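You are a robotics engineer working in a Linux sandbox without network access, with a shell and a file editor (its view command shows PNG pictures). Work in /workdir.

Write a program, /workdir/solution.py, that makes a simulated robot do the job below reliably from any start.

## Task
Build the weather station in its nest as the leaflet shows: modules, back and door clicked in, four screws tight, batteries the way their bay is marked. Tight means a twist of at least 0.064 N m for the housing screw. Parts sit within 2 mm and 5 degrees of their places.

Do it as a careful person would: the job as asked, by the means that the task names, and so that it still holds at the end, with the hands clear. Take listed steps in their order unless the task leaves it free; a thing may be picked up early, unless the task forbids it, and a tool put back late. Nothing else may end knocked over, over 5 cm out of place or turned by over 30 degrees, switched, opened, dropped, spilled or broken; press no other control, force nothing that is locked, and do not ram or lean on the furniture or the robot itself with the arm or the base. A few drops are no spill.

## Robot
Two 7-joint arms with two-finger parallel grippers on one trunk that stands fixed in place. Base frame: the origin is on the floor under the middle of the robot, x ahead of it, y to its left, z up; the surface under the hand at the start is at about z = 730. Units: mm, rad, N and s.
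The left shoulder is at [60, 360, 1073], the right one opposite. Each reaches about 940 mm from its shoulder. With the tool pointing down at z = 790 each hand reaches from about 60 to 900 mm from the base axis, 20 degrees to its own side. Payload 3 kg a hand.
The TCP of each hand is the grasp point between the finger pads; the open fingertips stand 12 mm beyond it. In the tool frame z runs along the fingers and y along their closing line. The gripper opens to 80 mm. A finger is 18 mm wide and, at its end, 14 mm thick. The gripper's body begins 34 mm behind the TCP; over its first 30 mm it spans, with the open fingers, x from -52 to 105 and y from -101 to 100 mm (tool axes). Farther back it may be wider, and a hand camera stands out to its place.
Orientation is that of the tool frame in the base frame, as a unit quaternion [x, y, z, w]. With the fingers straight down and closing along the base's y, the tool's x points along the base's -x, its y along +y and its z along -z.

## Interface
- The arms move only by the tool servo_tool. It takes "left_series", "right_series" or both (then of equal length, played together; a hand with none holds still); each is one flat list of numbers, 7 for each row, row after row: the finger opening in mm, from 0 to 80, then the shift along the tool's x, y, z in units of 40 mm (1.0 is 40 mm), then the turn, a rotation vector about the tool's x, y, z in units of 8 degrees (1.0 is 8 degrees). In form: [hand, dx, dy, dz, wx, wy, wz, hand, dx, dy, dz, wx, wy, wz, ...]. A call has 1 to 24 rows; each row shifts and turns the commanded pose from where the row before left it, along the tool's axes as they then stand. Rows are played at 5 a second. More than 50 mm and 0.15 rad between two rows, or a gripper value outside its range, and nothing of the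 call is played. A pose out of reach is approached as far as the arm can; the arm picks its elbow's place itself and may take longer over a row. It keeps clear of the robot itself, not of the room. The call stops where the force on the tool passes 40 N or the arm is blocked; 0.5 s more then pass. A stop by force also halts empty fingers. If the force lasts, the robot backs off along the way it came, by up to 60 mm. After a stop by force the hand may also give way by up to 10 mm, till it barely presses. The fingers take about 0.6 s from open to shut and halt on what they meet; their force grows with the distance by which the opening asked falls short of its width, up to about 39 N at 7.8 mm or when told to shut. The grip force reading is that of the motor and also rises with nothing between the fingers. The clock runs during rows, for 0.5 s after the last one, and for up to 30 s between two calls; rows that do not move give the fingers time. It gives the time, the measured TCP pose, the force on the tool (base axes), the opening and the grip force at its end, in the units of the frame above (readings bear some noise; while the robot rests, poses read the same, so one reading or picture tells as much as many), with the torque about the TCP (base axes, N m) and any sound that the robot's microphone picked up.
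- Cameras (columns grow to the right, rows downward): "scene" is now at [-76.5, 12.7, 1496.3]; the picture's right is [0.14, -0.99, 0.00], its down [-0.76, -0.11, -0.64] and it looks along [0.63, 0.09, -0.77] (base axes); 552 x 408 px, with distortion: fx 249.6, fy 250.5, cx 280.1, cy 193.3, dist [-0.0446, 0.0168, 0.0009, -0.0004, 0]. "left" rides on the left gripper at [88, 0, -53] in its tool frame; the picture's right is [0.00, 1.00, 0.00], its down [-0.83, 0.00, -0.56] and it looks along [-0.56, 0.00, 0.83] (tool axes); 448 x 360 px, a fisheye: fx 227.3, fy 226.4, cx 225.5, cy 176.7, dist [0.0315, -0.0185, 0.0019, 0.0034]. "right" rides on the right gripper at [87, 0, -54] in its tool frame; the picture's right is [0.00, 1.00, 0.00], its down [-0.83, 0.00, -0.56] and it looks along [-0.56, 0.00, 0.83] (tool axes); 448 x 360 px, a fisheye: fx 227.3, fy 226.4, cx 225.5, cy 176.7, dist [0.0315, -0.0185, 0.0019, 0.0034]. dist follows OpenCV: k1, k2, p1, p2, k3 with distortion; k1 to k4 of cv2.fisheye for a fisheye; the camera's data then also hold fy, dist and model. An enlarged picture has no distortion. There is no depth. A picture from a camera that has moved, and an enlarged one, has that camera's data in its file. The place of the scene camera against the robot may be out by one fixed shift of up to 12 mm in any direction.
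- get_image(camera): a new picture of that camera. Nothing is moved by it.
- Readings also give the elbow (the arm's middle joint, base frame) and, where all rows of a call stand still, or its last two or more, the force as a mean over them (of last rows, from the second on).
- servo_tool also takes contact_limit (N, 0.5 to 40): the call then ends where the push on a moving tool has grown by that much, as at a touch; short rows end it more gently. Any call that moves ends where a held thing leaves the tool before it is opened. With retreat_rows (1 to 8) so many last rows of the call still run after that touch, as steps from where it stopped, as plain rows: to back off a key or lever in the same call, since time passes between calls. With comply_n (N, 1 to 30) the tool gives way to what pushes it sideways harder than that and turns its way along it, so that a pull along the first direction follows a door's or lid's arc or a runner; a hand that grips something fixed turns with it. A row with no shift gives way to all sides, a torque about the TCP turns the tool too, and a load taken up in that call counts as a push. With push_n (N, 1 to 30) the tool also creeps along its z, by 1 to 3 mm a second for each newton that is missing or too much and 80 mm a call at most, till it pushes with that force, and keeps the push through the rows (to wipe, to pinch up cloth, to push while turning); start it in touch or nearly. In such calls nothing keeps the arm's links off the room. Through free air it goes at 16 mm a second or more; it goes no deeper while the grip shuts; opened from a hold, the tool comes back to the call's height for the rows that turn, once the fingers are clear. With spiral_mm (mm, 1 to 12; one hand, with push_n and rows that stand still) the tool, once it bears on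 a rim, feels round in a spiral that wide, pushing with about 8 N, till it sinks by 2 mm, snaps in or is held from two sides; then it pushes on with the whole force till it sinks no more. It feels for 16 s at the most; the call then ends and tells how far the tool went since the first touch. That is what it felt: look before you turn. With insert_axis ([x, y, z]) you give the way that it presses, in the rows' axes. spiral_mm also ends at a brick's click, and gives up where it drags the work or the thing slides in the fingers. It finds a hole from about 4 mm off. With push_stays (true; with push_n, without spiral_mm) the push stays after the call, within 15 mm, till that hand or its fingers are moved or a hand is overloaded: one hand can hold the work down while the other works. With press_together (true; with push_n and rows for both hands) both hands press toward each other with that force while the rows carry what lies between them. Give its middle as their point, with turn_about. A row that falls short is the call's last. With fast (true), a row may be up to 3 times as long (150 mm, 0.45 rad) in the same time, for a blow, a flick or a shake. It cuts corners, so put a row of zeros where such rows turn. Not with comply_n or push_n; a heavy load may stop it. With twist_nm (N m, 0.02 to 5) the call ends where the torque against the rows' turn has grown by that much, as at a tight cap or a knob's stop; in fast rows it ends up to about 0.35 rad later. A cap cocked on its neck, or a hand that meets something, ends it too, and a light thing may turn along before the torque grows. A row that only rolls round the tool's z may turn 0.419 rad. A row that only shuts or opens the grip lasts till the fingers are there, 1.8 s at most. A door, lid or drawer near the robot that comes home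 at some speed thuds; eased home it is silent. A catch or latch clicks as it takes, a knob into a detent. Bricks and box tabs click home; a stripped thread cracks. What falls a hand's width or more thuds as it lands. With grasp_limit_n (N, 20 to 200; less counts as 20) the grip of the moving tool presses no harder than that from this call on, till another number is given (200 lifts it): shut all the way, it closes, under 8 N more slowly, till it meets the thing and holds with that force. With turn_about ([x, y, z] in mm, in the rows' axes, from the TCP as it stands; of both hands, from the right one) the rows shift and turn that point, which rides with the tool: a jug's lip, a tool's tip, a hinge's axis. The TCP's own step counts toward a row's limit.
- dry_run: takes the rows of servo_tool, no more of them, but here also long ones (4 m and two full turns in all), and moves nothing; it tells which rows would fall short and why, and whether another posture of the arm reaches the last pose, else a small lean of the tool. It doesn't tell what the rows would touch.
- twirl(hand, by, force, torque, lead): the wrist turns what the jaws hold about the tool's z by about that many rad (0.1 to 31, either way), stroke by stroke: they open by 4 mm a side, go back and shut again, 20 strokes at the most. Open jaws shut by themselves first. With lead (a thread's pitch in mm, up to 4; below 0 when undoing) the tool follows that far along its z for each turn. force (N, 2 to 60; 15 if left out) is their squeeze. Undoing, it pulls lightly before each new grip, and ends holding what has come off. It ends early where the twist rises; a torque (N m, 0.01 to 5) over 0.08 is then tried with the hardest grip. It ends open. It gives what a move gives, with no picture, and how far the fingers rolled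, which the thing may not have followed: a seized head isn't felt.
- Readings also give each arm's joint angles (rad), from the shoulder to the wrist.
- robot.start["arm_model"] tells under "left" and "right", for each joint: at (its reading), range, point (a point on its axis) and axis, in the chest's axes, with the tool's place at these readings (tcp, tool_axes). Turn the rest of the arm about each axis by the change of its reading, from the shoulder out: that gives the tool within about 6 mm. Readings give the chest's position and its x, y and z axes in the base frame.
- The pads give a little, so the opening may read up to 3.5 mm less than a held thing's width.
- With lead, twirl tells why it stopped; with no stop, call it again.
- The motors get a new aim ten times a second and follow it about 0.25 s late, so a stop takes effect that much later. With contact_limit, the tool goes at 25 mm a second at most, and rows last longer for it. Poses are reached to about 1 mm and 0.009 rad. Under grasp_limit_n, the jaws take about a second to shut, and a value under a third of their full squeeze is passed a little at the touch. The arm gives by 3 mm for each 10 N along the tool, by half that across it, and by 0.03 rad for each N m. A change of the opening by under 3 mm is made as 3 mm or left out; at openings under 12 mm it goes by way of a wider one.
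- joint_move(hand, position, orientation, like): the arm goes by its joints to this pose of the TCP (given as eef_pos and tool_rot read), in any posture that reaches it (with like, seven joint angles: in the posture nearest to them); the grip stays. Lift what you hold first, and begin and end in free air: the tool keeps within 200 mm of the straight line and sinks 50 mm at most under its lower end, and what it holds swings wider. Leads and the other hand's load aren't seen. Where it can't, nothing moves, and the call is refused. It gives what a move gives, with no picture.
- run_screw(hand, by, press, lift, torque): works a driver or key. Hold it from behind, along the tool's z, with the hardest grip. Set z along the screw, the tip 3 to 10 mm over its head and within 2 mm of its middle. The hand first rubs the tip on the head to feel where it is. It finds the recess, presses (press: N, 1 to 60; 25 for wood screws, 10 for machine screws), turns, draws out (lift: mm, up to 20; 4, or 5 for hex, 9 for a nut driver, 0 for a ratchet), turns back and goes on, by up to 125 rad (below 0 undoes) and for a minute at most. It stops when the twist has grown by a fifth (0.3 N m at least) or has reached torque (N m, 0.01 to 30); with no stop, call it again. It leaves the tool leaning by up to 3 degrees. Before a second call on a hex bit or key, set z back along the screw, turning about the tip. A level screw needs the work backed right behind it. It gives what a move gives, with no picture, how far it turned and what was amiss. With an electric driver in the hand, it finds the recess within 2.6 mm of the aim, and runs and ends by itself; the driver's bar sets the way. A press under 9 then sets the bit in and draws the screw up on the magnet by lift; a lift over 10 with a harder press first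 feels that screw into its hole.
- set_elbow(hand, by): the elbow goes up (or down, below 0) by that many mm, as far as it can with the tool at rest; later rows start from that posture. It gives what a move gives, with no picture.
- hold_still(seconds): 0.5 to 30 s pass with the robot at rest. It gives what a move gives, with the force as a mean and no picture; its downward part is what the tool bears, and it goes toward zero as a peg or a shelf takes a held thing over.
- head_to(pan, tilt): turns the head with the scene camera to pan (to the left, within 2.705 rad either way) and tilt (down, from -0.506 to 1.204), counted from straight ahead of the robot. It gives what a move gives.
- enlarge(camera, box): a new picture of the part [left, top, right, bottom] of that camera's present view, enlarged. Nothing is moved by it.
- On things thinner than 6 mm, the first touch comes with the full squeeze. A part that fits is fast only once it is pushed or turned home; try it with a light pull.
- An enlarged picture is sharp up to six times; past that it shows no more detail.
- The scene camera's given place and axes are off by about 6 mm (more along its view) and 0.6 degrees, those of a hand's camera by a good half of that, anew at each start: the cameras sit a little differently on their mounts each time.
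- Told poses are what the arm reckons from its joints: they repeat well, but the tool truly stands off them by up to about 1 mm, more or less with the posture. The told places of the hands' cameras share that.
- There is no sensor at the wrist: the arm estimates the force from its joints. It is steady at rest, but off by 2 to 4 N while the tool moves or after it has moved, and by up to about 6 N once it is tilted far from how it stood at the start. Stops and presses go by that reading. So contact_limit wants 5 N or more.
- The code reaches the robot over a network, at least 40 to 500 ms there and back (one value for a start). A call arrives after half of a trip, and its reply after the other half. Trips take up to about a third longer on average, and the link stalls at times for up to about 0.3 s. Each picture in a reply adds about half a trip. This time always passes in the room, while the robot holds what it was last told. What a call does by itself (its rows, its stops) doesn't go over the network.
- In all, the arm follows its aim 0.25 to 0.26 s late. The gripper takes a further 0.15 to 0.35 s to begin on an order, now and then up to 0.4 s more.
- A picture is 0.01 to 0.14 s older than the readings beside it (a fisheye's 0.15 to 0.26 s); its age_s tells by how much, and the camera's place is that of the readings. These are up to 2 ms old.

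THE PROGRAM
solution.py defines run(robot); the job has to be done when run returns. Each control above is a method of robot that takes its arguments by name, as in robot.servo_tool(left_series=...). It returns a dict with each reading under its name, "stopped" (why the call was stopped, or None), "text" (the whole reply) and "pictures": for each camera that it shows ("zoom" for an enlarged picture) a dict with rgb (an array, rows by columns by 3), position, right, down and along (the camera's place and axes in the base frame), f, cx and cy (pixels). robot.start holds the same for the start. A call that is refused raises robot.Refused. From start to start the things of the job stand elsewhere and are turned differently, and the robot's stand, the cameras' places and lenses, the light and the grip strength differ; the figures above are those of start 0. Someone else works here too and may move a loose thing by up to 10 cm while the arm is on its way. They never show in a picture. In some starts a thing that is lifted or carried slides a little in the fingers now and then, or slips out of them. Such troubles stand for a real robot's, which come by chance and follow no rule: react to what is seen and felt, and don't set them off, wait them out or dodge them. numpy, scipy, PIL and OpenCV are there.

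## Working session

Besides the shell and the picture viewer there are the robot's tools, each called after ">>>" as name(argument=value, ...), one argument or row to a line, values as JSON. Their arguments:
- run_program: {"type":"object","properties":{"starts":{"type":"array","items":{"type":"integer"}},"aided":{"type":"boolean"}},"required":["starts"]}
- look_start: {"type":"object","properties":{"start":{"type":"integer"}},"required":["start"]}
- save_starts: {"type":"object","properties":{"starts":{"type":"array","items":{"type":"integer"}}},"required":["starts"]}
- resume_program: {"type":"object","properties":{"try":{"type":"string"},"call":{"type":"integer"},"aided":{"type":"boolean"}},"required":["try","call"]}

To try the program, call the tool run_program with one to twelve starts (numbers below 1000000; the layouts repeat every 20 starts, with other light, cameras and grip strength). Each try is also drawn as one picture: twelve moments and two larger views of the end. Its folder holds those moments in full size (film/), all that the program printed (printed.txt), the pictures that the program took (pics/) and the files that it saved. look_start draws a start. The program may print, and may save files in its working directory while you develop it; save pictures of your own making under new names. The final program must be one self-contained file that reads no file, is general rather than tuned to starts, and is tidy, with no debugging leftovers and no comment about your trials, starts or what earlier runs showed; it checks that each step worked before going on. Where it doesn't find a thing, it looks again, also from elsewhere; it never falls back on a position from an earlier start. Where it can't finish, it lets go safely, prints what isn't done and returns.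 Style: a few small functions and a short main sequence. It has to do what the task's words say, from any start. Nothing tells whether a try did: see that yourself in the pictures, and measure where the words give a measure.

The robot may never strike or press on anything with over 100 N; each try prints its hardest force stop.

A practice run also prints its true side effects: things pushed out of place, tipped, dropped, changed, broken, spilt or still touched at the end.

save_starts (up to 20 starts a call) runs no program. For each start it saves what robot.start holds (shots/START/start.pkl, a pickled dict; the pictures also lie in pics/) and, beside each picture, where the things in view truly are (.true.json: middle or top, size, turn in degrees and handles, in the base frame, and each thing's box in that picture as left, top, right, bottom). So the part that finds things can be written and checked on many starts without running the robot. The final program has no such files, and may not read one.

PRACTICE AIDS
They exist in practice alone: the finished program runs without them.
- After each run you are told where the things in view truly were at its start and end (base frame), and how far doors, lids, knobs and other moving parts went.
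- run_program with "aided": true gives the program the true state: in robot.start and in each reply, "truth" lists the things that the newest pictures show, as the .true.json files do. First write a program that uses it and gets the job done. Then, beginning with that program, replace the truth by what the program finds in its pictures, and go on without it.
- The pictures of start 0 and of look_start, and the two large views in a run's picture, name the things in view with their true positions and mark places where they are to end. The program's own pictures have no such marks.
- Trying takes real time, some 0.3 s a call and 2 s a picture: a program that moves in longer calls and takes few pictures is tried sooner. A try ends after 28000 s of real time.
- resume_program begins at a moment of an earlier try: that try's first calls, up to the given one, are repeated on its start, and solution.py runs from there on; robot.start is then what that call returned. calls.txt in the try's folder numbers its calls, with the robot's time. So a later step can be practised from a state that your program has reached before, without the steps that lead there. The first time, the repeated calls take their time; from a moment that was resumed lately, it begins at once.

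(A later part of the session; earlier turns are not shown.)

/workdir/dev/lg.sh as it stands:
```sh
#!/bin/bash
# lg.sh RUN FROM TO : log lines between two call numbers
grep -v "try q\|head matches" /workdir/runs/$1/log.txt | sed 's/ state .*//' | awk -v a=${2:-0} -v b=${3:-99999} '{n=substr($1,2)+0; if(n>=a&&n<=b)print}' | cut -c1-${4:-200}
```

View /workdir/dev/m.png

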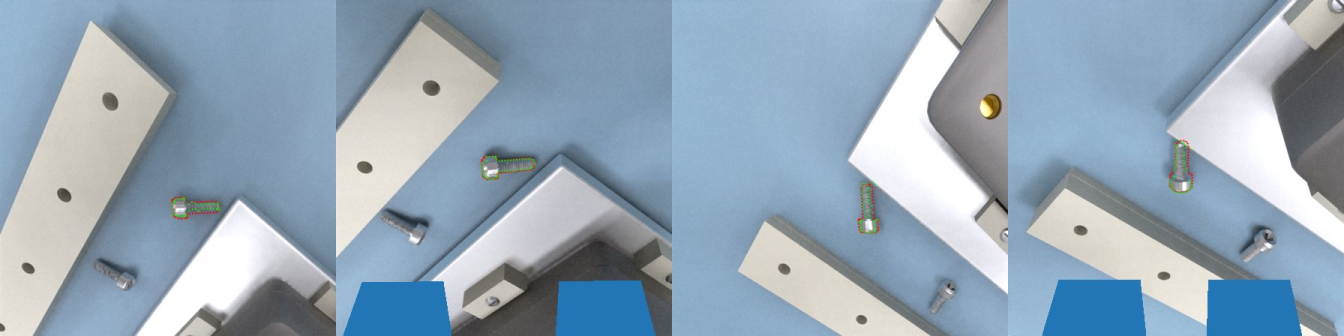

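```bash
cd /workdir && dev/lg.sh 060_start348 990 1040 200 | grep -v "hand matches"; echo; dev/lg.sh 060_start402 745 800 200 | grep -v "hand matches"; echo;  dev/lg.sh 060_start405 735 790 200 | grep -v "hand matches"; echo; dev/lg.sh 060_start417 1160 1185 200; echo; dev/lg.sh 060_start401 1275 1300 200
```

```text
#1000 1402s MOUNT 11 screw
#1007 1415s   identify right SCREW s0.10 q0.20 [555.1 -62.4 739.7] lean[ 6.3 79.7] yaw85.5 
#1007 1415s   identify right RACKED s0.05 q0.04 [554. -67. 742.] lean[0. 0.] yaw18.3 
#1019 1433s   POSTURE left [566.7  50.9 895.4] lean[ 0.1 -0. ] yaw-31 [2.707, -0.7, -2.08, 2.004, -0.785, 0.92, 0.503] [303.0, 392.9, 1288.9]
#1021 1436s   POSTURE left [627.6  44.7 824.8] lean[ 0.1 -0. ] yaw-31 [2.786, -1.03, -2.115, 1.745, -1.042, 1.018, 0.532] [359.1, 396.1, 1199.2]
#1023 1438s   POSTURE left [567.1  52.2 805.4] lean[-0.4 -0. ] yaw-31 [2.709, -0.976, -2.108, 1.963, -1.103, 0.913, 0.661] [349.1, 415.1, 1215.1]
#1024 1438s   identify left RACKED s0.16 q0.92 [568.   51.3 742. ] lean[-0.  0.] yaw5.1 TRUE d=[-0.   0.3  3.5] yaw-90.0 tilt0
#1025 1441s     servo_tool left  [679.6, -8.9, 824.8] F [-0.8, 0.0, -1.3] T [-0.25, -0.13, 0.13] left hand out of reach, approached as far as the arm can: row 8 (row 8: joint 1 at its end (1 is at the
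#1026 1442s     servo_tool left  [679.7, -8.8, 824.8] F [-0.5, 0.1, -1.1] T [-0.25, -0.11, 0.12] left hand out of reach, approached as far as the arm can: row 1 (row 1: joint 1 at its end (1 is at the
#1027 1443s     servo_tool left  [679.7, -8.8, 824.9] F [-0.5, 0.1, -1.2] T [-0.25, -0.1, 0.11] left hand out of reach, approached as far as the arm can: row 1 (row 1: joint 1 at its end (1 is at the 
#1028 1444s     servo_tool left  [679.7, -8.9, 824.9] F [-0.4, 0.1, -1.1] T [-0.26, -0.09, 0.11] left hand out of reach, approached as far as the arm can: row 1 (row 1: joint 1 at its end (1 is at the
#1029 1444s     servo_tool left  [679.7, -8.8, 824.9] F [-0.6, 0.2, -1.2] T [-0.26, -0.11, 0.11] left hand out of reach, approached as far as the arm can: row 1 (row 1: joint 1 at its end (1 is at the
#1029 1444s PRINT Trying again: the left hand fell short of its aim.
#1030 1446s     servo_tool left  [680.7, -6.6, 930.4] F [0.1, -2.5, 0.0] T [0.09, -0.12, 0.15] left hand out of reach, approached as far as the arm can: row 3 (row 3: joint 1 at its end (1 is at the s
#1032 1452s     joint_move left  [379.1, 518.8, 949.8] F [-2.0, -2.5, 0.2] T [0.17, -0.23, 0.05] 
#1032 1452s MOUNT 11 screw
#1038 1461s   identify left RACKED s0.00 q0.84 [568.1  51.2 742. ] lean[-0. -0.] yaw3.0 TRUE d=[0.1 0.2 3.5] yaw-90.0 tilt0
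#1038 1461s   identify left RACKED s0.25 q0.98 [568.1  51.2 742. ] lean[-0. -0.] yaw18.0 TRUE d=[0.1 0.2 3.5] yaw-90.0 tilt0

#745 1102s   identify right DRIVER s0.38 q0.73 [ 367.  -160.1  744.9] lean[-87.1   0.6] yaw-169.3 TRUE d=[-0.3  1.3 -3. ] yaw-90.0 tilt0
#745 1102s MOUNT 8 screw
#753 1119s   identify left SCREW s0.32 q1.08 [410.4 -58.7 739.8] lean[-79.   12.2] yaw171.2 TRUE d=[0.6 1.1 0.1] yaw-157.0 tilt80
#755 1125s  TAKE screw shift right pitch 0 placer None twist 45 stretch 398 open 24
#760 1133s   fit take SCREW q0.36 moved [-0.2 -0.3 -0. ] [-0.   0.   0.4] [410.2 -59.1 739.7] lean[-79.1  11.6] yaw171.6 TRUE d=[0.4 0.7 0.1] yaw-157.0 tilt80
#772 1149s   lower right left 0.5 err [-0.3 -0.2  0.5] [ 0.2 -0.2  0.1] [411.5 -51.1 751.5] lean[ 0.2 -0.2] yaw132 F [0.3, 0.3, 1.8]
#774 1152s PRINT Trying again: the screw was not gripped.
#775 1154s MOUNT 8 screw
#781 1164s   identify right SCREW s0.41 q1.35 [442.2 -44.7 739.7] lean[ 49.2 -63.2] yaw-52.1 TRUE d=[0.  0.4 0.1] yaw97.0 tilt80
#781 1164s   identify right RACKED s0.15 q0.45 [429.3 -53.4 742. ] lean[ 0. -0.] yaw22.6 TRUE d=[-6.7 -3.4 12.5] yaw97.0 tilt80
#783 1172s     joint_move right  [381.7, -522.0, 948.5] F [1.0, 0.3, 1.5] T [0.09, 0.07, 0.12] 
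#784 1172s  TAKE screw shift right pitch 0 placer None twist 47 stretch 416 open 16
#789 1181s   fit take SCREW q0.73 moved [-0.2  0.1 -0. ] [ 0. -0.  0.] [442.1 -44.7 739.7] lean[ 49.2 -63.2] yaw-52.1 TRUE d=[-0.1  0.5  0.1] yaw97.0 tilt80

#736 854s   identify right DRIVER s0.31 q0.68 [ 516.5 -261.2  744.4] lean[-87.    0.6] yaw-168.7 TRUE d=[-0.7  0.2 -3.3] yaw-90.0 tilt0
#736 854s MOUNT 8 screw
#742 861s   identify right SCREW s0.27 q1.47 [ 561.5 -140.1  739.7] lean[ 67.7 -42.7] yaw-32.3 TRUE d=[-0.7 -0.8  0.1] yaw116.0 tilt80
#742 861s   identify right RACKED s0.08 q0.52 [ 552.6 -151.5  734. ] lean[-0. -0.] yaw13.2 TRUE d=[-5.4 -5.5  4.5] yaw116.0 tilt80
#744 865s  TAKE screw shift right pitch 0 placer None twist 60 stretch 467 open 24
#749 872s   fit take SCREW q0.80 moved [-0.2 -0.2 -0. ] [-0.  -0.  -0.3] [ 561.3 -140.4  739.7] lean[ 67.4 -43.1] yaw-32.6 TRUE d=[-0.9 -1.   0. ] yaw116.0 tilt80
#761 884s   lower right left -0.0 err [-0.1  0.6 -0. ] [-0.3 -0.1  0. ] [ 557.1 -147.   750.9] lean[-0.3 -0.1] yaw7 F [0.7, -0.6, -1.4]
#763 886s PRINT Trying again: the screw was not gripped.
#764 888s MOUNT 8 screw
#770 895s   identify right SCREW s0.34 q1.02 [ 559.3 -101.9  739.7] lean[69.8 39. ] yaw29.2 TRUE d=[-0.8 -0.8  0.1] yaw177.0 tilt80
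#770 895s   identify right RACKED s0.12 q0.16 [ 560.2 -115.5  742. ] lean[-0.  0.] yaw-1.0 TRUE d=[-3.8 -7.5 12.5] yaw177.0 tilt80
#772 899s  TAKE screw shift right pitch 0 placer None twist 78 stretch 488 open 21
#777 907s   fit take SCREW q0.45 moved [ 1.  -0.3 -0. ] [-0.  -0.   0.6] [ 560.3 -102.2  739.7] lean[69.4 39.7] yaw29.8 TRUE d=[ 0.2 -1.1  0.1] yaw177.0 tilt80
#789 920s   lower right left -0.3 err [ 0.  -0.4 -0.3] [-0.1 -0.1 -0.1] [ 563.9 -110.1  750.7] lean[-0.1 -0.1] yaw150 F [2.4, 0.6, -0.8]
#790 921s   gripped right screw shift w 6.0 slip [-0.3  0.  -0.2] [-0.  -0.1  0. ]

#1162 1648s   fit locate BACK q0.85 moved [-0.7 -0.1 -0.2] [ 0.1 -0.   0.4] [618.8 123.6 756.3] lean[ 0.5 -0.2] yaw0.6 TRUE d=[0.8 0.6 0.3] yaw-90.0 tilt0
#1164 1651s   lower left left 0.0 err [-0.2 -0.   0. ] [-0.  -0.1 -0.1] [648.9  22.9 967.1] lean[-0.  -0.1] yaw-50 F [0.8, -0.5, -1.4]
#1165 1701s     run_screw left  [646.5, 27.1, 958.2] F [2.6, -0.4, -0.2] T [-0.21, 0.22, -0.13] turned: 8.814 | stopped: the twist has grown
#1165 1701s   DROVE [ 28. -96.] aside (0, 0) tip in tool axes [-3.  -3.2  2. ] the twist has grown true [647.0, 27.0, 777.0]
#1169 1705s   fit check_load DRIVER q0.48 moved [1.2 0.3 2.9] [-0.6  3.5  0. ]
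#1169 1705s     slip [-2.1 -0.3  2.5] [-0.6  3.2  0. ] w 32.2 TRUE d=[-0.5  0.6 -1.1] yaw-4.0 tilt89
#1173 1710s   fit locate BACK q0.63 moved [ 0.3  0.6 -0.4] [ 0.   0.1 -0.1] [619.1 124.2 755.9] lean[ 0.5 -0.1] yaw0.5 TRUE d=[ 1.1  1.2 -0.1] yaw-90.0 tilt0
#1175 1712s   lower left left -0.1 err [ 0.1  0.2 -0.1] [-0.1  0.   0. ] [605.5 225.3 968.4] lean[-0.1  0. ] yaw-30 F [1.8, 0.9, -0.9]
#1176 1766s     run_screw left  [598.6, 229.2, 964.2] F [2.7, 0.7, -3.8] T [-0.14, 0.26, 0.05] turned: 8.762
#1176 1766s   DROVE [-18. 106.] aside (0, 0) tip in tool axes [ 7.2 -0.2 -2.5] None true [600.0, 229.0, 777.0]
#1181 1773s   fit check_load DRIVER q0.56 moved [5.5 0.6 0.5] [-0.8  4.1  0.1]
#1181 1773s     slip [ 1.4 -0.2  0.1] [-0.8  3.8  0.1] w 32.0 TRUE d=[-3.1  2.4  1.1] yaw112.0 tilt91
#1181 1773s PRINT Trying again: the screwdriver has slid in the fingers.
#1183 1778s     joint_move left  [518.7, 328.9, 950.4] F [1.8, 0.2, -1.1] T [-0.01, 0.22, 0.07] 
#1184 1778s   fit check_load DRIVER q0.83 moved [5.  0.5 0.7] [-0.8  4.2  0.1]
#1184 1778s     slip [ 0.9 -0.3  0.3] [-0.8  3.9  0.1] w 32.0 TRUE d=[-2.4  1.2  1.1] yaw101.0 tilt91

#1278 1849s   fit locate BACK q0.85 moved [ 0.3 -0.4 -0.8] [-0.   0.1 -0.2] [618.   75.  756.3] lean[ 0.5 -0.2] yaw-0.5 TRUE d=[-0.  -0.1  0.3] yaw-90.0 tilt0
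#1280 1851s   lower left left 0.0 err [-0.4  0.8  0. ] [-0.1  0.1 -0.1] [644.1 -23.4 971.9] lean[-0.1  0.1] yaw-54 F [-0.3, 1.0, -1.9]
#1281 1883s     run_screw left  [644.4, -20.3, 964.7] F [-2.3, 1.8, -0.9] T [-0.15, -0.34, -0.11] turned: 4.73 | stopped: the twist has grown
#1281 1883s   DROVE [ 28. -96.] aside (-1.5, 0) tip in tool axes [-0.5 -4.6  0.4] the twist has grown true [645.0, -21.0, 777.0]
#1285 1888s   fit check_load DRIVER q0.58 moved [1.5 0.3 5.6] [-0.4  2.4  0.1]
#1285 1888s     slip [-1.7 -0.1  7.5] [-0.4  2.5  0.1] w 31.4 TRUE d=[-2.3  1.9 -0.3] yaw-27.0 tilt89
#1289 1892s   fit locate BACK q0.62 moved [ 0.3  0.  -0.1] [0.  0.1 0.5] [618.3  75.  756.2] lean[ 0.5 -0.1] yaw0.0 TRUE d=[ 0.3 -0.   0.2] yaw-90.0 tilt0
#1291 1894s   lower left left 0.2 err [-1.  -0.2  0.2] [ 0.1 -0.1 -0. ] [602.9 176.7 974.1] lean[ 0.1 -0.1] yaw-36 F [-1.8, 1.2, -1.2]
#1292 1947s     run_screw left  [600.8, 180.9, 964.5] F [-0.3, 2.3, -0.7] T [-0.11, -0.02, -0.05] turned: 7.854 | stopped: the twist has grown
#1292 1947s   DROVE [-18. 106.] aside (0, 0) tip in tool axes [-5.5 -4.8  2.6] the twist has grown true [600.0, 181.0, 777.0]
#1296 1951s   fit check_load DRIVER q0.52 moved [6.  0.6 4.7] [-0.5  4.8  0.2]
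#1296 1951s     slip [0.3 0.1 6.8] [-0.5  4.9  0.2] w 31.4 TRUE d=[-3.4  2.5  1.4] yaw130.0 tilt91
#1296 1951s PRINT Trying again: the screwdriver has slid in the fingers.
#1298 1954s   fit check_load DRIVER q0.76 moved [5.4 0.6 4.9] [-0.4  4.6  0.2]
#1298 1954s     slip [-0.1  0.1  7. ] [-0.4  4.7  0.2] w 31.4 TRUE d=[-2.5  1.7  1.3] yaw138.0 tilt91
```

```bash
cd /workdir && wc -l src/*.py && cat src/a_*.py src/b_*.py
```

```text
   73 src/a_poses.py
   99 src/b_shapes.py
  303 src/c_vision.py
  108 src/d_parts.py
  300 src/e_robot.py
  207 src/f_find.py
  286 src/g_handle.py
  156 src/h_job.py
 1532 total
import contextlib
import copy
import itertools
from dataclasses import dataclass

import cv2
import numpy as np
from scipy.ndimage import gaussian_filter1d
from scipy.spatial.transform import Rotation

inv, norm = np.linalg.inv, np.linalg.norm


class Trouble(Exception):
    """A step did not work out, and may be tried again."""


class Lost(Exception):
    """The job can't go on."""


# ------------------------------------------------- poses: 4x4, in mm and degrees

def at(x=0.0, y=0.0, z=0.0):
    T = np.eye(4)
    T[:3, 3] = x, y, z
    return T


def turn(x=0.0, y=0.0, z=0.0):
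    """A rotation, given by its rotation vector."""
    T = np.eye(4)
    T[:3, :3] = Rotation.from_rotvec([x, y, z], degrees=True).as_matrix()
    return T


def nudge(six):
    return at(*six[:3]) @ turn(*six[3:])


def rotvec(T):
    return Rotation.from_matrix(T[:3, :3]).as_rotvec(degrees=True)


def apply(T, points):
    return np.asarray(points, float) @ T[:3, :3].T + T[:3, 3]


def wrap(angle, middle=0.0):
    return (angle - middle + 180) % 360 - 180 + middle


def lean_and_yaw(T):
    """Splits a rotation into a yaw and a following lean about a level axis."""
    axis = np.cross([0, 0, 1], T[:3, 2])
    lean = axis / (norm(axis) + 1e-9) * np.degrees(np.arctan2(norm(axis), T[2, 2]))
    rest = turn(*-lean) @ T
    return lean, np.degrees(np.arctan2(rest[1, 0], rest[0, 0]))


def yaw_of(tool):
    return lean_and_yaw(tool @ DOWN)[1]


def hand_at(point, yaw):
    """The tool pointing down; at yaw 0 it closes along y, its camera toward the robot."""
    return at(*point) @ turn(z=yaw) @ DOWN


DOWN = turn(y=180)
UP = np.array([0.0, 0.0, 1.0])


# ------------------------------------------------- what things look like
# A shape is a list of convex solids of one colour each. Its frame is the station's (y along
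# it toward the battery bay, z up), with the origin in the middle of its underside.

COLOURS = dict(black=(44, 44, 46), grey=(90, 88, 89), white=(213, 215, 216), steel=(144, 146, 147),
               brass=(172, 170, 149), copper=(184, 134, 85), orange=(137, 79, 46), red=(166, 80, 79),
               pink=(230, 173, 189), yellow=(230, 186, 92), green=(48, 100, 63), blue=(54, 77, 144),
               zinc=(112, 118, 130), nickel=(125, 123, 120), cream=(216, 212, 200), mat=(125, 162, 195),
               wood=(218, 190, 152), mirror=(np.nan,) * 3)
SPREADS = dict(black=(0.3, 0.25), white=(0.2, 0.08), nickel=(0.22, 0.1), cream=(0.16, 0.08), mat=(0.4, 0.065),
               wood=(0.4, 0.065))
BENCH = "mat", "wood", "cream"


@dataclass
class Solid:
    colour: str
    corners: np.ndarray


def prism(colour, outline, *levels):
    return Solid(colour, np.array([(x, y, z) for z in levels for x, y in outline], float))


def lathe(colour, *rings, squareness=2.0):
    """A round solid, or a squarish one, through rings of (radius, z)."""
    section = np.array(disc(1)) / norm(disc(1), squareness, axis=1, keepdims=True)
    return Solid(colour, np.array([(x, y, z) for radius, z in rings for x, y in radius * section]))


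def tin(outline, bottom, top):
    """A metal body: its sides mirror what is near, so only its top has a known look."""
    return [prism("mirror", outline, bottom, top), prism("steel", outline, top)]


def rect(width, length, x=0.0, y=0.0):
    return [(x + i * width / 2, y + j * length / 2) for i in (-1, 1) for j in (-1, 1)]


def disc(radius, x=0.0, y=0.0):
    return [(x + radius * np.cos(a), y + radius * np.sin(a)) for a in np.arange(24) * np.pi / 12]


def mirrored(half):
    return [(side * x, y) for x, y in half for side in (-1, 1)]


def socket(colour, width, length, y):
    """The four walls on the board round a module of this size."""
    walls = [rect(width + 4, 1.5, 0, y + side * (length / 2 + 1.25)) for side in (-1, 1)]
    walls += [rect(1.5, length + 4, side * (width / 2 + 1.25), y) for side in (-1, 1)]
    return [prism(colour, wall, 1.6, 5.3) for wall in walls]


def corners_of(shape):
    return np.vstack([solid.corners for solid in shape])


HOLES = [(-28, -96), (28, -96), (-18, 106), (18, 106)]
CASE = mirrored([(6, -117.4), (17, -116.1), (29, -113.4), (40.5, -109.3), (42.3, -106.3), (29.3, 112.2),
                 (28.2, 116.2), (23, 117.5)])
PANEL = mirrored([(24.9, -76.8), (17.4, 76.8)])

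FRONT = ([prism("grey", CASE, 3, 13.7)] + [prism("grey", disc(3.8, *hole), 14, 31.9) for hole in HOLES]
         + [prism("yellow", disc(2.85, *hole), 31.9) for hole in HOLES])
NEST = [prism("white", rect(111, 259), -2.6, 0)] + FRONT
FLOOR = [prism("black", rect(130, 1600, -273), -15)]
GLASS = [prism("mirror", PANEL, 0, 3), prism("black", PANEL, 3), prism("pink", rect(42.2, 5.2, 0, -71.6), 3),
         prism("white", rect(14.1, 30.1, 0, -35), 3)]
BACKLIGHT = [prism("white", PANEL, 0, 3), prism("yellow", rect(43.8, 6.1, 0, -74.2), 3)]
SPEAKER = [prism("brass", disc(13), 0, 2.8), *tin(disc(7.4), 2.8, 13), prism("black", disc(4.9), 13)]
BOARD = [prism("green", rect(55, 146), 0, 1.6), prism("black", rect(12, 12, 0, 55), 1.6, 2.4),
         *socket("white", 14, 14, -56), *socket("white", 30, 18, -28.1), *socket("black", 40, 12, 1),
         *tin(rect(18, 18, 0, 26), 1.6, 11.5)]
PRESSURE = [prism("black", rect(13.8, 13.8), 0, 7.8), prism("red", rect(13.8, 13.8), 7.8, 9.3),
            *tin(disc(3), 9.3, 11.5)]
RADIO = [prism("black", rect(29.8, 17.8), 0, 6.2), prism("blue", rect(29.8, 17.8), 6.2, 7.7),
         *tin(rect(11, 10, -6.5), 7.7, 10.8), prism("mirror", rect(6, 17, 9), 7.7, 14)]
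KEYS = [prism("orange", rect(39.4, 11.8), 0, 12.6)] + [prism("orange", rect(6, 6, 9.75 * k - 14.6), 12.6, 20.5)
                                                       for k in range(4)]
BACK = [prism("grey", CASE, 0, 22.2), prism("white", rect(34.1, 50.2, 0, -51.9), 24),
        prism("black", rect(39, 59.8, 0, 67), 24)] + [prism("black", disc(2.3, *hole), 24) for hole in HOLES]
SCREW = [lathe("zinc", (1.15, 0), (1.9, 0.9), (1.9, 11.8)), lathe("zinc", (3.5, 11.8), (3.5, 15), (2.8, 16))]
RACKED = [prism("nickel", disc(1.9), 7, 11.8), Solid("nickel", SCREW[1].corners)]
BATTERY = [prism("black", disc(7.1), -24.6, 7.7), prism("copper", disc(7.1), 7.7, 23.1),
           prism("mirror", disc(7.1), -24.6), prism("mirror", disc(7.1), 23.1), prism("mirror", disc(2.7), 23.1, 25.3)]
DOOR = [prism("grey", rect(37.8, 58.9), 0, 2), prism("grey", rect(2.5, 24), 2, 6)]
DRIVER = [lathe("black", (0.6, 0), (2.6, 4), (2.6, 14)), prism("steel", disc(2.75), 14, 103),
          lathe("yellow", (11, 103), (12.4, 106), (12.6, 112), (12.3, 126), squareness=2.6),
          lathe("grey", (12.3, 126), (15.5, 145), (15.9, 155), (15.9, 187), squareness=2.6),
          lathe("yellow", (15.9, 187), (15.7, 196), (12.2, 201), (7, 203), squareness=2.6)]


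def fingers(opening):
    """What the hand itself hides from its camera, in the tool frame."""
    pads = [rect(19, 16, 0, side * (opening / 2 + 7.5)) for side in (-1, 1)]
    arms = [rect(24, 36, 0, side * (opening / 2 + 23)) for side in (-1, 1)]
    return ([prism("black", pad, -8, 12.5) for pad in pads] + [prism("steel", arm, -34, -6) for arm in arms]
            + [prism("steel", rect(40, 200), -40, -33)])
```

```bash
cd /workdir && cat src/c_*.py src/d_*.py
```

```text
# ------------------------------------------------- seeing

def tones(rgb):
    """Log brightness and two colour contrasts, which a change of light alters little."""
    r, g, b = np.moveaxis(np.log(np.asarray(rgb, np.float32) / 255 + 0.1), -1, 0)
    return np.stack([(r + g + b) / 3, r - g, (r + g) / 2 - b], -1)


def likeness(image, colour):
    """From 0 to 1. A colour spreads in brightness and in tint; nothing is darker than black or brighter than white."""
    tone = tones(COLOURS[colour])
    light, tint = SPREADS.get(colour, (0.35, 0.08 + 0.2 * norm(tone[1:])))
    off = np.clip(image, np.float32([-1.3, -9, -9]), np.float32([-0.06, 9, 9])) - tone
    return np.exp(-0.5 * ((off / np.float32([light, tint, tint])) ** 2).sum(-1))


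def bareness(image, *colours):
    return np.max([likeness(image, colour) for colour in colours], axis=0)


def balance(rgb):
    """The gains that make the mat, the bluest large thing in a picture, look as it should."""
    mat = rgb[tones(rgb)[..., 2] <= np.percentile(tones(rgb)[..., 2], 3)]
    for _ in range(2):
        mat = rgb[likeness(tones(rgb * (COLOURS["mat"] / np.median(mat, axis=0))), "mat") > 0.5]
    return COLOURS["mat"] / np.median(mat, axis=0)


def balanced(rgb, gain):
    """A colour channel that was driven to its limit is taken to be as bright as any."""
    return np.where(rgb > 245, (rgb * gain).max(-1, keepdims=True), rgb * gain)


def patch(middle, half, grain):
    """A level, square grid of points."""
    offsets = np.arange(-int(half / grain), int(half / grain) + 1) * grain
    return np.dstack(np.broadcast_arrays(offsets, -offsets[:, None], 0)) + middle


class View:
    """A pinhole picture with the pose of its camera; what can't be seen in it is NaN."""

    def __init__(self, image, camera, f, centre):
        self.image, self.camera, self.f, self.centre = image, camera, f, np.array(centre)

    def project(self, points, camera=None):
        seen = apply(inv(self.camera if camera is None else camera), points)
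        return seen[..., :2] / np.maximum(seen[..., 2:], 5) * self.f + self.centre

    def grain_at(self, points):
        """Millimetres a pixel at that one of the points which is most in view."""
        middlemost = norm(self.project(points) - np.array(self.image.shape[1::-1]) / 2, axis=1).argmin()
        return max(apply(inv(self.camera), points[middlemost])[2], 50) / self.f

    def sample(self, pixels):
        return cv2.remap(self.image, pixels.astype(np.float32), None, cv2.INTER_LINEAR, borderValue=(np.nan,) * 3)

    def draw(self, shape, pose):
        """Gives for each pixel the index of the solid in it (or -1), and the solids' outlines from far to near."""
        level = apply(inv(pose), self.camera[:3, 3])[2]
        away = [max(solid.corners[:, 2].min() - level, level - solid.corners[:, 2].max()) for solid in shape]
        index, outlines = np.full(self.image.shape[:2], -1, np.int16), {}
        for k in np.argsort(np.negative(away), kind="stable"):
            pixels = self.project(apply(pose, shape[k].corners)).astype(np.float32)
            hull = cv2.convexHull(pixels, returnPoints=False)[:, 0]
            cv2.fillConvexPoly(index, np.rint(pixels[hull] * 16).astype(np.int32), int(k), shift=4)
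            outlines[k] = shape[k].corners[hull]
        return index, outlines

    def hide(self, shape, pose):
        hidden = (self.draw(shape, pose)[0] >= 0).astype(np.uint8)
        self.image[cv2.dilate(hidden, np.ones((5, 5))) > 0] = np.nan

    def from_above(self, middle, half, grain):
        """The view redrawn true to scale (grain in mm a pixel) for the level square round middle."""
        grid, n = patch(middle, half, grain), int(half / grain)
        dx, dy, height = self.camera[:3, 3] - middle
        camera = at(*self.camera[:3, 3]) @ turn(x=180)
        return View(self.sample(self.project(grid)), camera, height / grain, (n + dx / grain, n - dy / grain))


def extent(shape):
    """The middle of a shape and its radius about it."""
    corners = corners_of(shape)
    middle = (corners.min(0) + corners.max(0)) / 2
    return middle, norm(corners - middle, axis=1).max()


def is_long(shape):
    return extent(shape)[1] > 45


def is_tiny(shape):
    return extent(shape)[1] < 10


def resemblance(like, index, shape):
    """For each place in the likeness maps: how well all colours of the drawn shape stand out there, and
    its silhouette from the bare bench."""
    around = cv2.dilate((index >= 0).astype(np.uint8), np.ones((7, 7))) > 0

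    def contrast(image, mask):
        stencil = mask / mask.sum() - (around & ~mask) / (around & ~mask).sum()
        return np.maximum(cv2.matchTemplate(image, np.float32(stencil), cv2.TM_CCORR), 0)

    colours = np.array([solid.colour for solid in shape] + [""])[index]
    masks = {colour: colours == colour for colour in set(like) - {"mirror"} if (colours == colour).sum() > 24}
    weights = {colour: mask.sum() ** 0.3 for colour, mask in masks.items()}
    mean = sum(weights[c] * np.log(contrast(like[c], masks[c]) + 0.04) for c in masks) / sum(weights.values())
    return np.cbrt(np.exp(2 * mean) * (contrast(like["thing"], index >= 0) + 0.15))


def search(view, shape, poses, reach):
    """Slides the shape level by up to reach from each of the poses; gives (score, pose) of the best places."""
    middle, radius = extent(shape)
    spot, grain = apply(poses[0], middle), max(radius / 22, 0.55)
    small, large = view.from_above(spot, 26 * grain, grain), view.from_above(spot, reach + 26 * grain, grain)
    like = {solid.colour: np.nan_to_num(likeness(large.image, solid.colour)) for solid in shape}
    like["thing"] = np.nan_to_num(1 - bareness(large.image, *BENCH[:2 if "white" in like else 3]))
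    scores = np.array([resemblance(like, small.draw(shape, pose)[0], shape) for pose in poses])
    best, half = scores.max(0), len(scores[0]) // 2
    rows, columns = np.nonzero((best == cv2.dilate(best, np.ones((31, 31)))) & (best > 0.17))
    return [(best[r, c], at((c - half) * grain, (half - r) * grain) @ poses[scores[:, r, c].argmax()])
            for r, c in zip(rows, columns)]


def aloneness(view, shape, pose):
    """From 0 to 1: how bare the bench is in a band just outside the shape.

    A tiny one must instead stand out from a band that is even, whatever it lies on, and not be white print."""
    outside = view.draw(shape, pose)[0] < 0
    gap = cv2.distanceTransform(np.uint8(outside), cv2.DIST_L2, 3) * view.grain_at(apply(pose, corners_of(shape)))
    band = view.image[(abs(gap - 2.5) < 1) & np.isfinite(view.image[..., 0])]
    if not len(band) or outside.all():
        return 0.0
    if not is_tiny(shape):
        return np.sqrt(np.mean(bareness(band, *BENCH) > 0.3))
    ground, inside = np.median(band, axis=0), view.image[~outside]
    even = np.mean(norm((band - ground) / (0.25, 0.06, 0.06), axis=1) < 1)
    distinct = np.mean(norm((inside - ground) / (0.15, 0.06, 0.06), axis=1) > 1)
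    printed = np.mean((inside[:, 0] > ground[0] + 0.1) & (bareness(inside, "white", "cream") > 0.3))
    return even * min(distinct, 1.6 - 2 * printed)


def outline_points(view, shape, pose, spacing):
    """Points on the visible outlines, with their outward normals and the tones expected on either side."""
    index, outlines = view.draw(shape, pose)
    points, tangents, owners = [], [], []
    for k, corners in outlines.items():
        if shape[k].colour != "mirror":
            loop = np.vstack([corners, corners[:1]])
            steps = np.diff(loop, axis=0)
            way = np.r_[0, np.cumsum(norm(steps, axis=1))]
            marks = np.arange(spacing / 2, way[-1], spacing)
            points.append(np.stack([np.interp(marks, way, axis) for axis in loop.T], 1))
            tangents.append(steps[np.searchsorted(way, marks) - 1])
            owners += [k] * len(marks)
    points, owners = np.vstack(points), np.array(owners, int)
    pixels = view.project(apply(pose, points))
    along = view.project(apply(pose, points + np.vstack(tangents) / 1000)) - pixels
    normals = along[:, ::-1] * [1, -1] / (norm(along, axis=1, keepdims=True) + 1e-9)
    inside, outside = (index[tuple(np.clip(np.rint(pixels + s * normals), 0, np.array(index.shape[::-1]) - 1)
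                                   .astype(int).T[::-1])] for s in (-1.5, 2))
    order = np.r_[np.argsort(list(outlines)), -1]
    tone = np.vstack([tones([COLOURS[solid.colour] for solid in shape]), [np.nan] * 3])
    keep = (inside == owners) & (order[outside] < order[owners]) & (tone[outside] != tone[owners]).any(1)
    return points[keep], normals[keep], tone[owners][keep], tone[outside][keep]


@dataclass
class Edges:
    """Points of a shape, and the lines in a picture on which they were found."""
    view: View
    points: np.ndarray
    normals: np.ndarray
    found: np.ndarray
    grain: float
    sought: int

    def misfit(self, pose, camera=None):
        return ((self.view.project(apply(pose, self.points), camera) - self.found) * self.normals).sum(1) * self.grain

    def hits(self, pose):
        return (abs(self.misfit(pose)) < 0.25 + self.grain / 2).sum()


def find_edges(view, shape, pose, reach):
    """Looks up to reach mm to either side of the shape's outlines for the step in tone that belongs there."""
    grain = view.grain_at(apply(pose, corners_of(shape)))
    points, normals, inside, outside = outline_points(view, shape, pose, 4 * grain)
    if not len(points):
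        return Edges(view, points, normals, normals, grain, 0)
    span = int(reach / grain) + 4
    across, pixels = np.arange(-span, span + 1), view.project(apply(pose, points))
    lines = pixels[:, None] + across[:, None] * normals[:, None]
    profiles = sum(view.sample(lines + s * normals[:, None, ::-1] * [1, -1]) for s in (-1.3, 0, 1.3)) / 3
    seen = np.isfinite(profiles[:, span - 3:span + 4]).all((1, 2))
    contrast = np.where(np.isnan(outside), profiles[:, -3:].mean(1), outside) - inside
    contrast /= norm(contrast, axis=1, keepdims=True) + 1e-6
    slope = np.nan_to_num((gaussian_filter1d(profiles, 1, axis=1, order=1, truncate=2.5) * contrast[:, None]).sum(2))
    left, mid, right = slope[:, :-2], slope[:, 1:-1], slope[:, 2:]
    foreign = np.nan_to_num(norm(np.roll(profiles, 3, axis=1) - inside[:, None], axis=2), nan=1)
    trust = np.exp(-(across / span) ** 2) / (1 + (2 * foreign) ** 2)
    merit = (mid > left) * (mid >= right) * (mid > 0.02) * np.sqrt(abs(mid)) * trust[:, 1:-1]
    rows = np.nonzero(seen & (merit.max(1) > 0))[0]
    peak = rows, merit[rows].argmax(1)
    offset = across[1:-1][peak[1]] + (right - left)[peak] / (4 * mid - 2 * left - 2 * right)[peak]
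    return Edges(view, points[rows], normals[rows], pixels[rows] + offset[:, None] * normals[rows], grain, seen.sum())


def solve(misfits, start, freedom, reach):
    """Least squares in which stray misfits count little, and each picture as much as twelve good to 0.15 mm."""
    for _ in range(4):
        now = misfits(start)
        weights = np.hstack([np.sqrt(12 / max(len(m), 50) / (1 + (4 * m / reach) ** 2)) / 0.15 for m in now])
        slopes = [(np.hstack(misfits(start + step)) - np.hstack(now)) / 0.001 for step in np.eye(len(start)) * 0.001]
        start = start - np.linalg.lstsq(np.vstack([(slopes * weights).T, np.diag(1 / freedom)]),
                                        np.r_[np.hstack(now) * weights, start / freedom], rcond=None)[0]
    return start


def fit(views, shape, guess, freedom, reaches=(4, 3, 2, 1.2, 0.8, 0.8)):
    """The pose whose outlines suit the views best, and the share of them that is really seen there.

    freedom tells how far the guess may be out in base x, y, z and about them."""
    pivot = at(*apply(guess, extent(shape)[0]))
    six = np.zeros(6)

    def posed(six):
        return pivot @ nudge(six) @ inv(pivot) @ guess

    for reach in reaches:
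        edges = [find_edges(view, shape, posed(six), reach) for view in views]
        six = solve(lambda six: [e.misfit(posed(six)) for e in edges], six, freedom, reach)
    return posed(six), sum(e.hits(posed(six)) for e in edges) / max(sum(e.sought for e in edges), 20)


def agreement(views, shape, pose):
    """From 0 to 1: whether the views show the shape's colours where they belong, and each with its outline."""
    drawn = [(view.image, view.draw(shape, pose)[0]) for view in views]
    like = np.hstack([likeness(image[index == k], solid.colour)
                      for image, index in drawn for k, solid in enumerate(shape)])
    counts = []
    for colour in {solid.colour for solid in shape} - {"mirror"}:
        singled = [solid if solid.colour == colour else Solid("mirror", solid.corners) for solid in shape]
        edges = [find_edges(view, singled, pose, 0.8) for view in views]
        counts.append(np.sum([(e.hits(pose), e.sought) for e in edges], axis=0) + (0.5, 1))
    hits, sought = np.transpose(counts)
    outlined = np.exp(np.average(np.log(hits / sought), weights=np.sqrt(sought)))
    return outlined * min((like > 0.1).sum() / (0.7 * np.isfinite(like).sum() + 1), 1)


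def best_fit(views, shape, guesses, freedom):
    """The fit from the first guess that turns out well; a later one must be clearly better to count."""
    best = guesses[0], 0.0
    for guess in guesses:
        if best[1] < 0.65 and (new := fit(views, shape, guess, freedom))[1] > best[1] + 0.08:
            best = new
    return best


def best_match(view, shape, poses, reach):
    if not (matches := search(view, shape, poses, reach)):
        raise Trouble("it is not to be seen")
    return max(matches, key=lambda match: match[0])[1]


def share_of(views, points, *colours):
    """The share of these points that some view shows in one of the colours, or that none shows at all."""
    shown = np.vstack([view.sample(view.project(points)[None]) for view in views])
    return 1 - np.mean(np.fmax.reduce(bareness(shown, *colours)) < 0.3)


def find_inserts(view, station):
    """The station's brass inserts, each taken to be the middle of the yellow within 17 mm of where it should be."""
    points, found = [], []
    for hole in HOLES:
        pixels = view.project(apply(station, patch((*hole, 32), 17, 0.5)))
        yellow = view.sample(pixels)[..., 2] > 0.4
        if yellow.sum() > 15:
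            points += [(*hole, 32)] * 2
            found += [np.median(pixels[yellow], axis=0)] * 2
    normals = np.tile(np.eye(2), (len(points) // 2, 1))
    return Edges(view, np.reshape(points, (-1, 3)), normals, np.reshape(found, (-1, 2)), 150 / view.f, 0)


def calibrate(views, station):
    """The correction to a hand camera's told pose, and the station's pose, from views all round the station."""
    told = [view.camera for view in views]
    freedom = np.array([5, 5, 5, 0.4, 0.4, 0.4, 20, 20, 0.01, 0.1, 0.1, 5])
    twelve = np.zeros(12)

    def misfits(twelve):
        return [e.misfit(station @ nudge(twelve[6:]), camera @ nudge(twelve[:6])) for e, camera in zip(edges, told)]

    for count, reach in [(4, 40), (8, 20), (12, 10), (12, 5), (12, 1.5), (12, 1.2), (12, 0.8)]:
        pose = station @ nudge(twelve[6:])
        for view, camera in zip(views, told):
            view.camera = camera @ nudge(twelve[:6])
        edges = [find_inserts(view, pose) if reach > 2 else find_edges(view, FRONT, pose, reach)
                 for view in views[:count]]
        twelve = solve(misfits, twelve, freedom, reach)
    return nudge(twelve[:6]), station @ nudge(twelve[6:])
# ------------------------------------------------- how each part is handled

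@dataclass
class Grip:
    """Where the fingertips go on a part, to "fit" it, to "pass" it to the other hand, or only to "shift" it.

    width is the opening that is read in the hold; slack, how much higher the fingers may be held up."""
    role: str
    tips: np.ndarray
    width: float
    opening: float
    slack: float = 2.0


def fitting(point, yaw, width, frame=np.eye(4)):
    """A grip from above, with the hand either way round."""
    return [Grip("fit", frame @ hand_at(point, yaw + flip), width, min(width + 11, 80)) for flip in (0, 180)]


def tipped(along, tilt):
    """The level frame at this point of the z axis of a part that lies tipped about its x."""
    return at(z=along) @ turn(x=-tilt)


def passing(tilt, along, depth, width, yaws=(-90,)):
    """A grip from above on a tipped part, which leaves room for the grip that fits it."""
    return [Grip("pass", tipped(along, tilt) @ hand_at((0, 0, -depth), yaw), width, width + 11, 1.5) for yaw in yaws]


def resting(shape, *tilts):
    """The shape's poses over the origin of a level top, tipped about its x by these angles."""
    outlines = [apply(turn(x=tilt), corners_of(shape))[:, 1:] for tilt in tilts]
    return [(shape, at(0, -(yz.min(0) + yz.max(0))[0] / 2, -yz[:, 1].min()) @ turn(x=tilt))
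            for yz, tilt in zip(outlines, tilts)]


@dataclass
class Part:
    """stop: how far over its seat the part is let go; slack: how much higher it may be held up and yet be in.

    spin: the smallest turn about its z that leaves it the same.
    rests: the ways it may be laid out, each with what is then seen; tumbles: further ways after a fall."""
    name: str
    shape: list
    grips: list
    stop: float
    slack: float
    spin: int = 360
    rests: list = None
    tumbles: tuple = ()


glass = Part("display glass", GLASS, fitting((0, -4.7, 0.5), 90, 42.2), 10, 1.7)
backlight = Part("backlight", BACKLIGHT, fitting((0, -4.7, 0.5), 90, 42.2), 7, 1.7)
speaker = Part("speaker", SPEAKER,
               fitting((0, 0, 9.2), 0, 13) + passing(119, -5, 7, 25) + passing(180, 4, 0, 25),
               0, 2.1, spin=30, tumbles=(119, 180))
board = Part("main board", BOARD, fitting((0, 26, 3), 90, 17.2), 0, 2)
keys = Part("key block", KEYS,
            fitting((0, 0, 6), 90, 38.7) + passing(90, -5, 4, 38.7) + passing(180, 8, 0, 11, (0,)),
            0, 1.7, spin=180, tumbles=(90, 180))
radio = Part("radio module", RADIO,
             fitting((0, 0, 5), 90, 29) + passing(90, -5.8, 6, 29) + passing(-90, -5.8, 6, 29, (90,))
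             + passing(180, 6, 0, 17, (0, 180)),
             1, 1.4, tumbles=(90, -90, 180))
pressure = Part("pressure module", PRESSURE,
                fitting((0, 0, 5.4), 90, 13.2) + passing(90, -5.5, 5, 13.2) + passing(180, 3, 0, 13.2, (0,)),
                1, 1.4, spin=90, rests=resting(PRESSURE, 0, 90), tumbles=(180,))
back = Part("back", BACK, fitting((0, 10, 10), 90, 71), 1.5, 0.9)
screw = Part("screw", SCREW,
             fitting((0, 0, 11.8), 90, 6) + passing(80, -2, 1.2, 2) + passing(180, 7, 0, 2, (0,)),
             4, 3.5, spin=30, rests=[(RACKED, at(z=4))] + resting(SCREW, 80), tumbles=(0, 180))
battery = Part("battery", BATTERY, fitting((0, 0, -1.8), 90, 12.8, tipped(0, 90)),
               15.3, 1.5, rests=resting(BATTERY, 90))
door = Part("battery door", DOOR, fitting((0, 0, 2.6), 90, 2), 1.3, 1.5, spin=180)
driver = Part("screwdriver", DRIVER, fitting((0, 0, 162.5), 90, 33.2) + passing(86.5, 126, 12, 28),
              0, 0, spin=90, rests=resting(DRIVER, 86.5))


@dataclass
class Base:
    """What a part is fitted to, and its pose in the station."""
    shape: list
    pose: np.ndarray


@dataclass
class Seat:
    """A part's pose on its base, and where the fingertips are when they have clicked it home."""
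    part: Part
    base: Base
    pose: np.ndarray
    press: np.ndarray = None


IN_FRONT, ON_BOARD, IN_BACK = Base(FRONT, at()), Base(BOARD, at(0, -3.15, 12.2)), Base(BACK, at(z=11))
HOUSING_SEATS = [
    Seat(glass, IN_FRONT, at(0, 15, 3.5)),
    Seat(backlight, IN_FRONT, at(0, 15, 6.5)),
    Seat(speaker, IN_FRONT, at(0, -96, 4)),
    Seat(board, IN_FRONT, ON_BOARD.pose),
    Seat(keys, ON_BOARD, at(0, 1, 1.6)),
    Seat(radio, ON_BOARD, at(0, -28, 1.6), hand_at((0, -28, 13.6), 90)),
    Seat(pressure, ON_BOARD, at(0, -55.9, 1.6), hand_at((0, -55.9, 13.6), 90)),
    Seat(back, IN_FRONT, IN_BACK.pose, hand_at((0, 20, 35), 90))]
SCREW_SEATS = [Seat(screw, IN_BACK, at(*hole, 12)) for hole in HOLES]
DOOR_SEAT = Seat(door, IN_BACK, at(0, 66.6, 21.7), hand_at((0, 66.6, 27.7), 0))
BAY_X, BAY_Y = (-9.1, 9.1), 66.5
```

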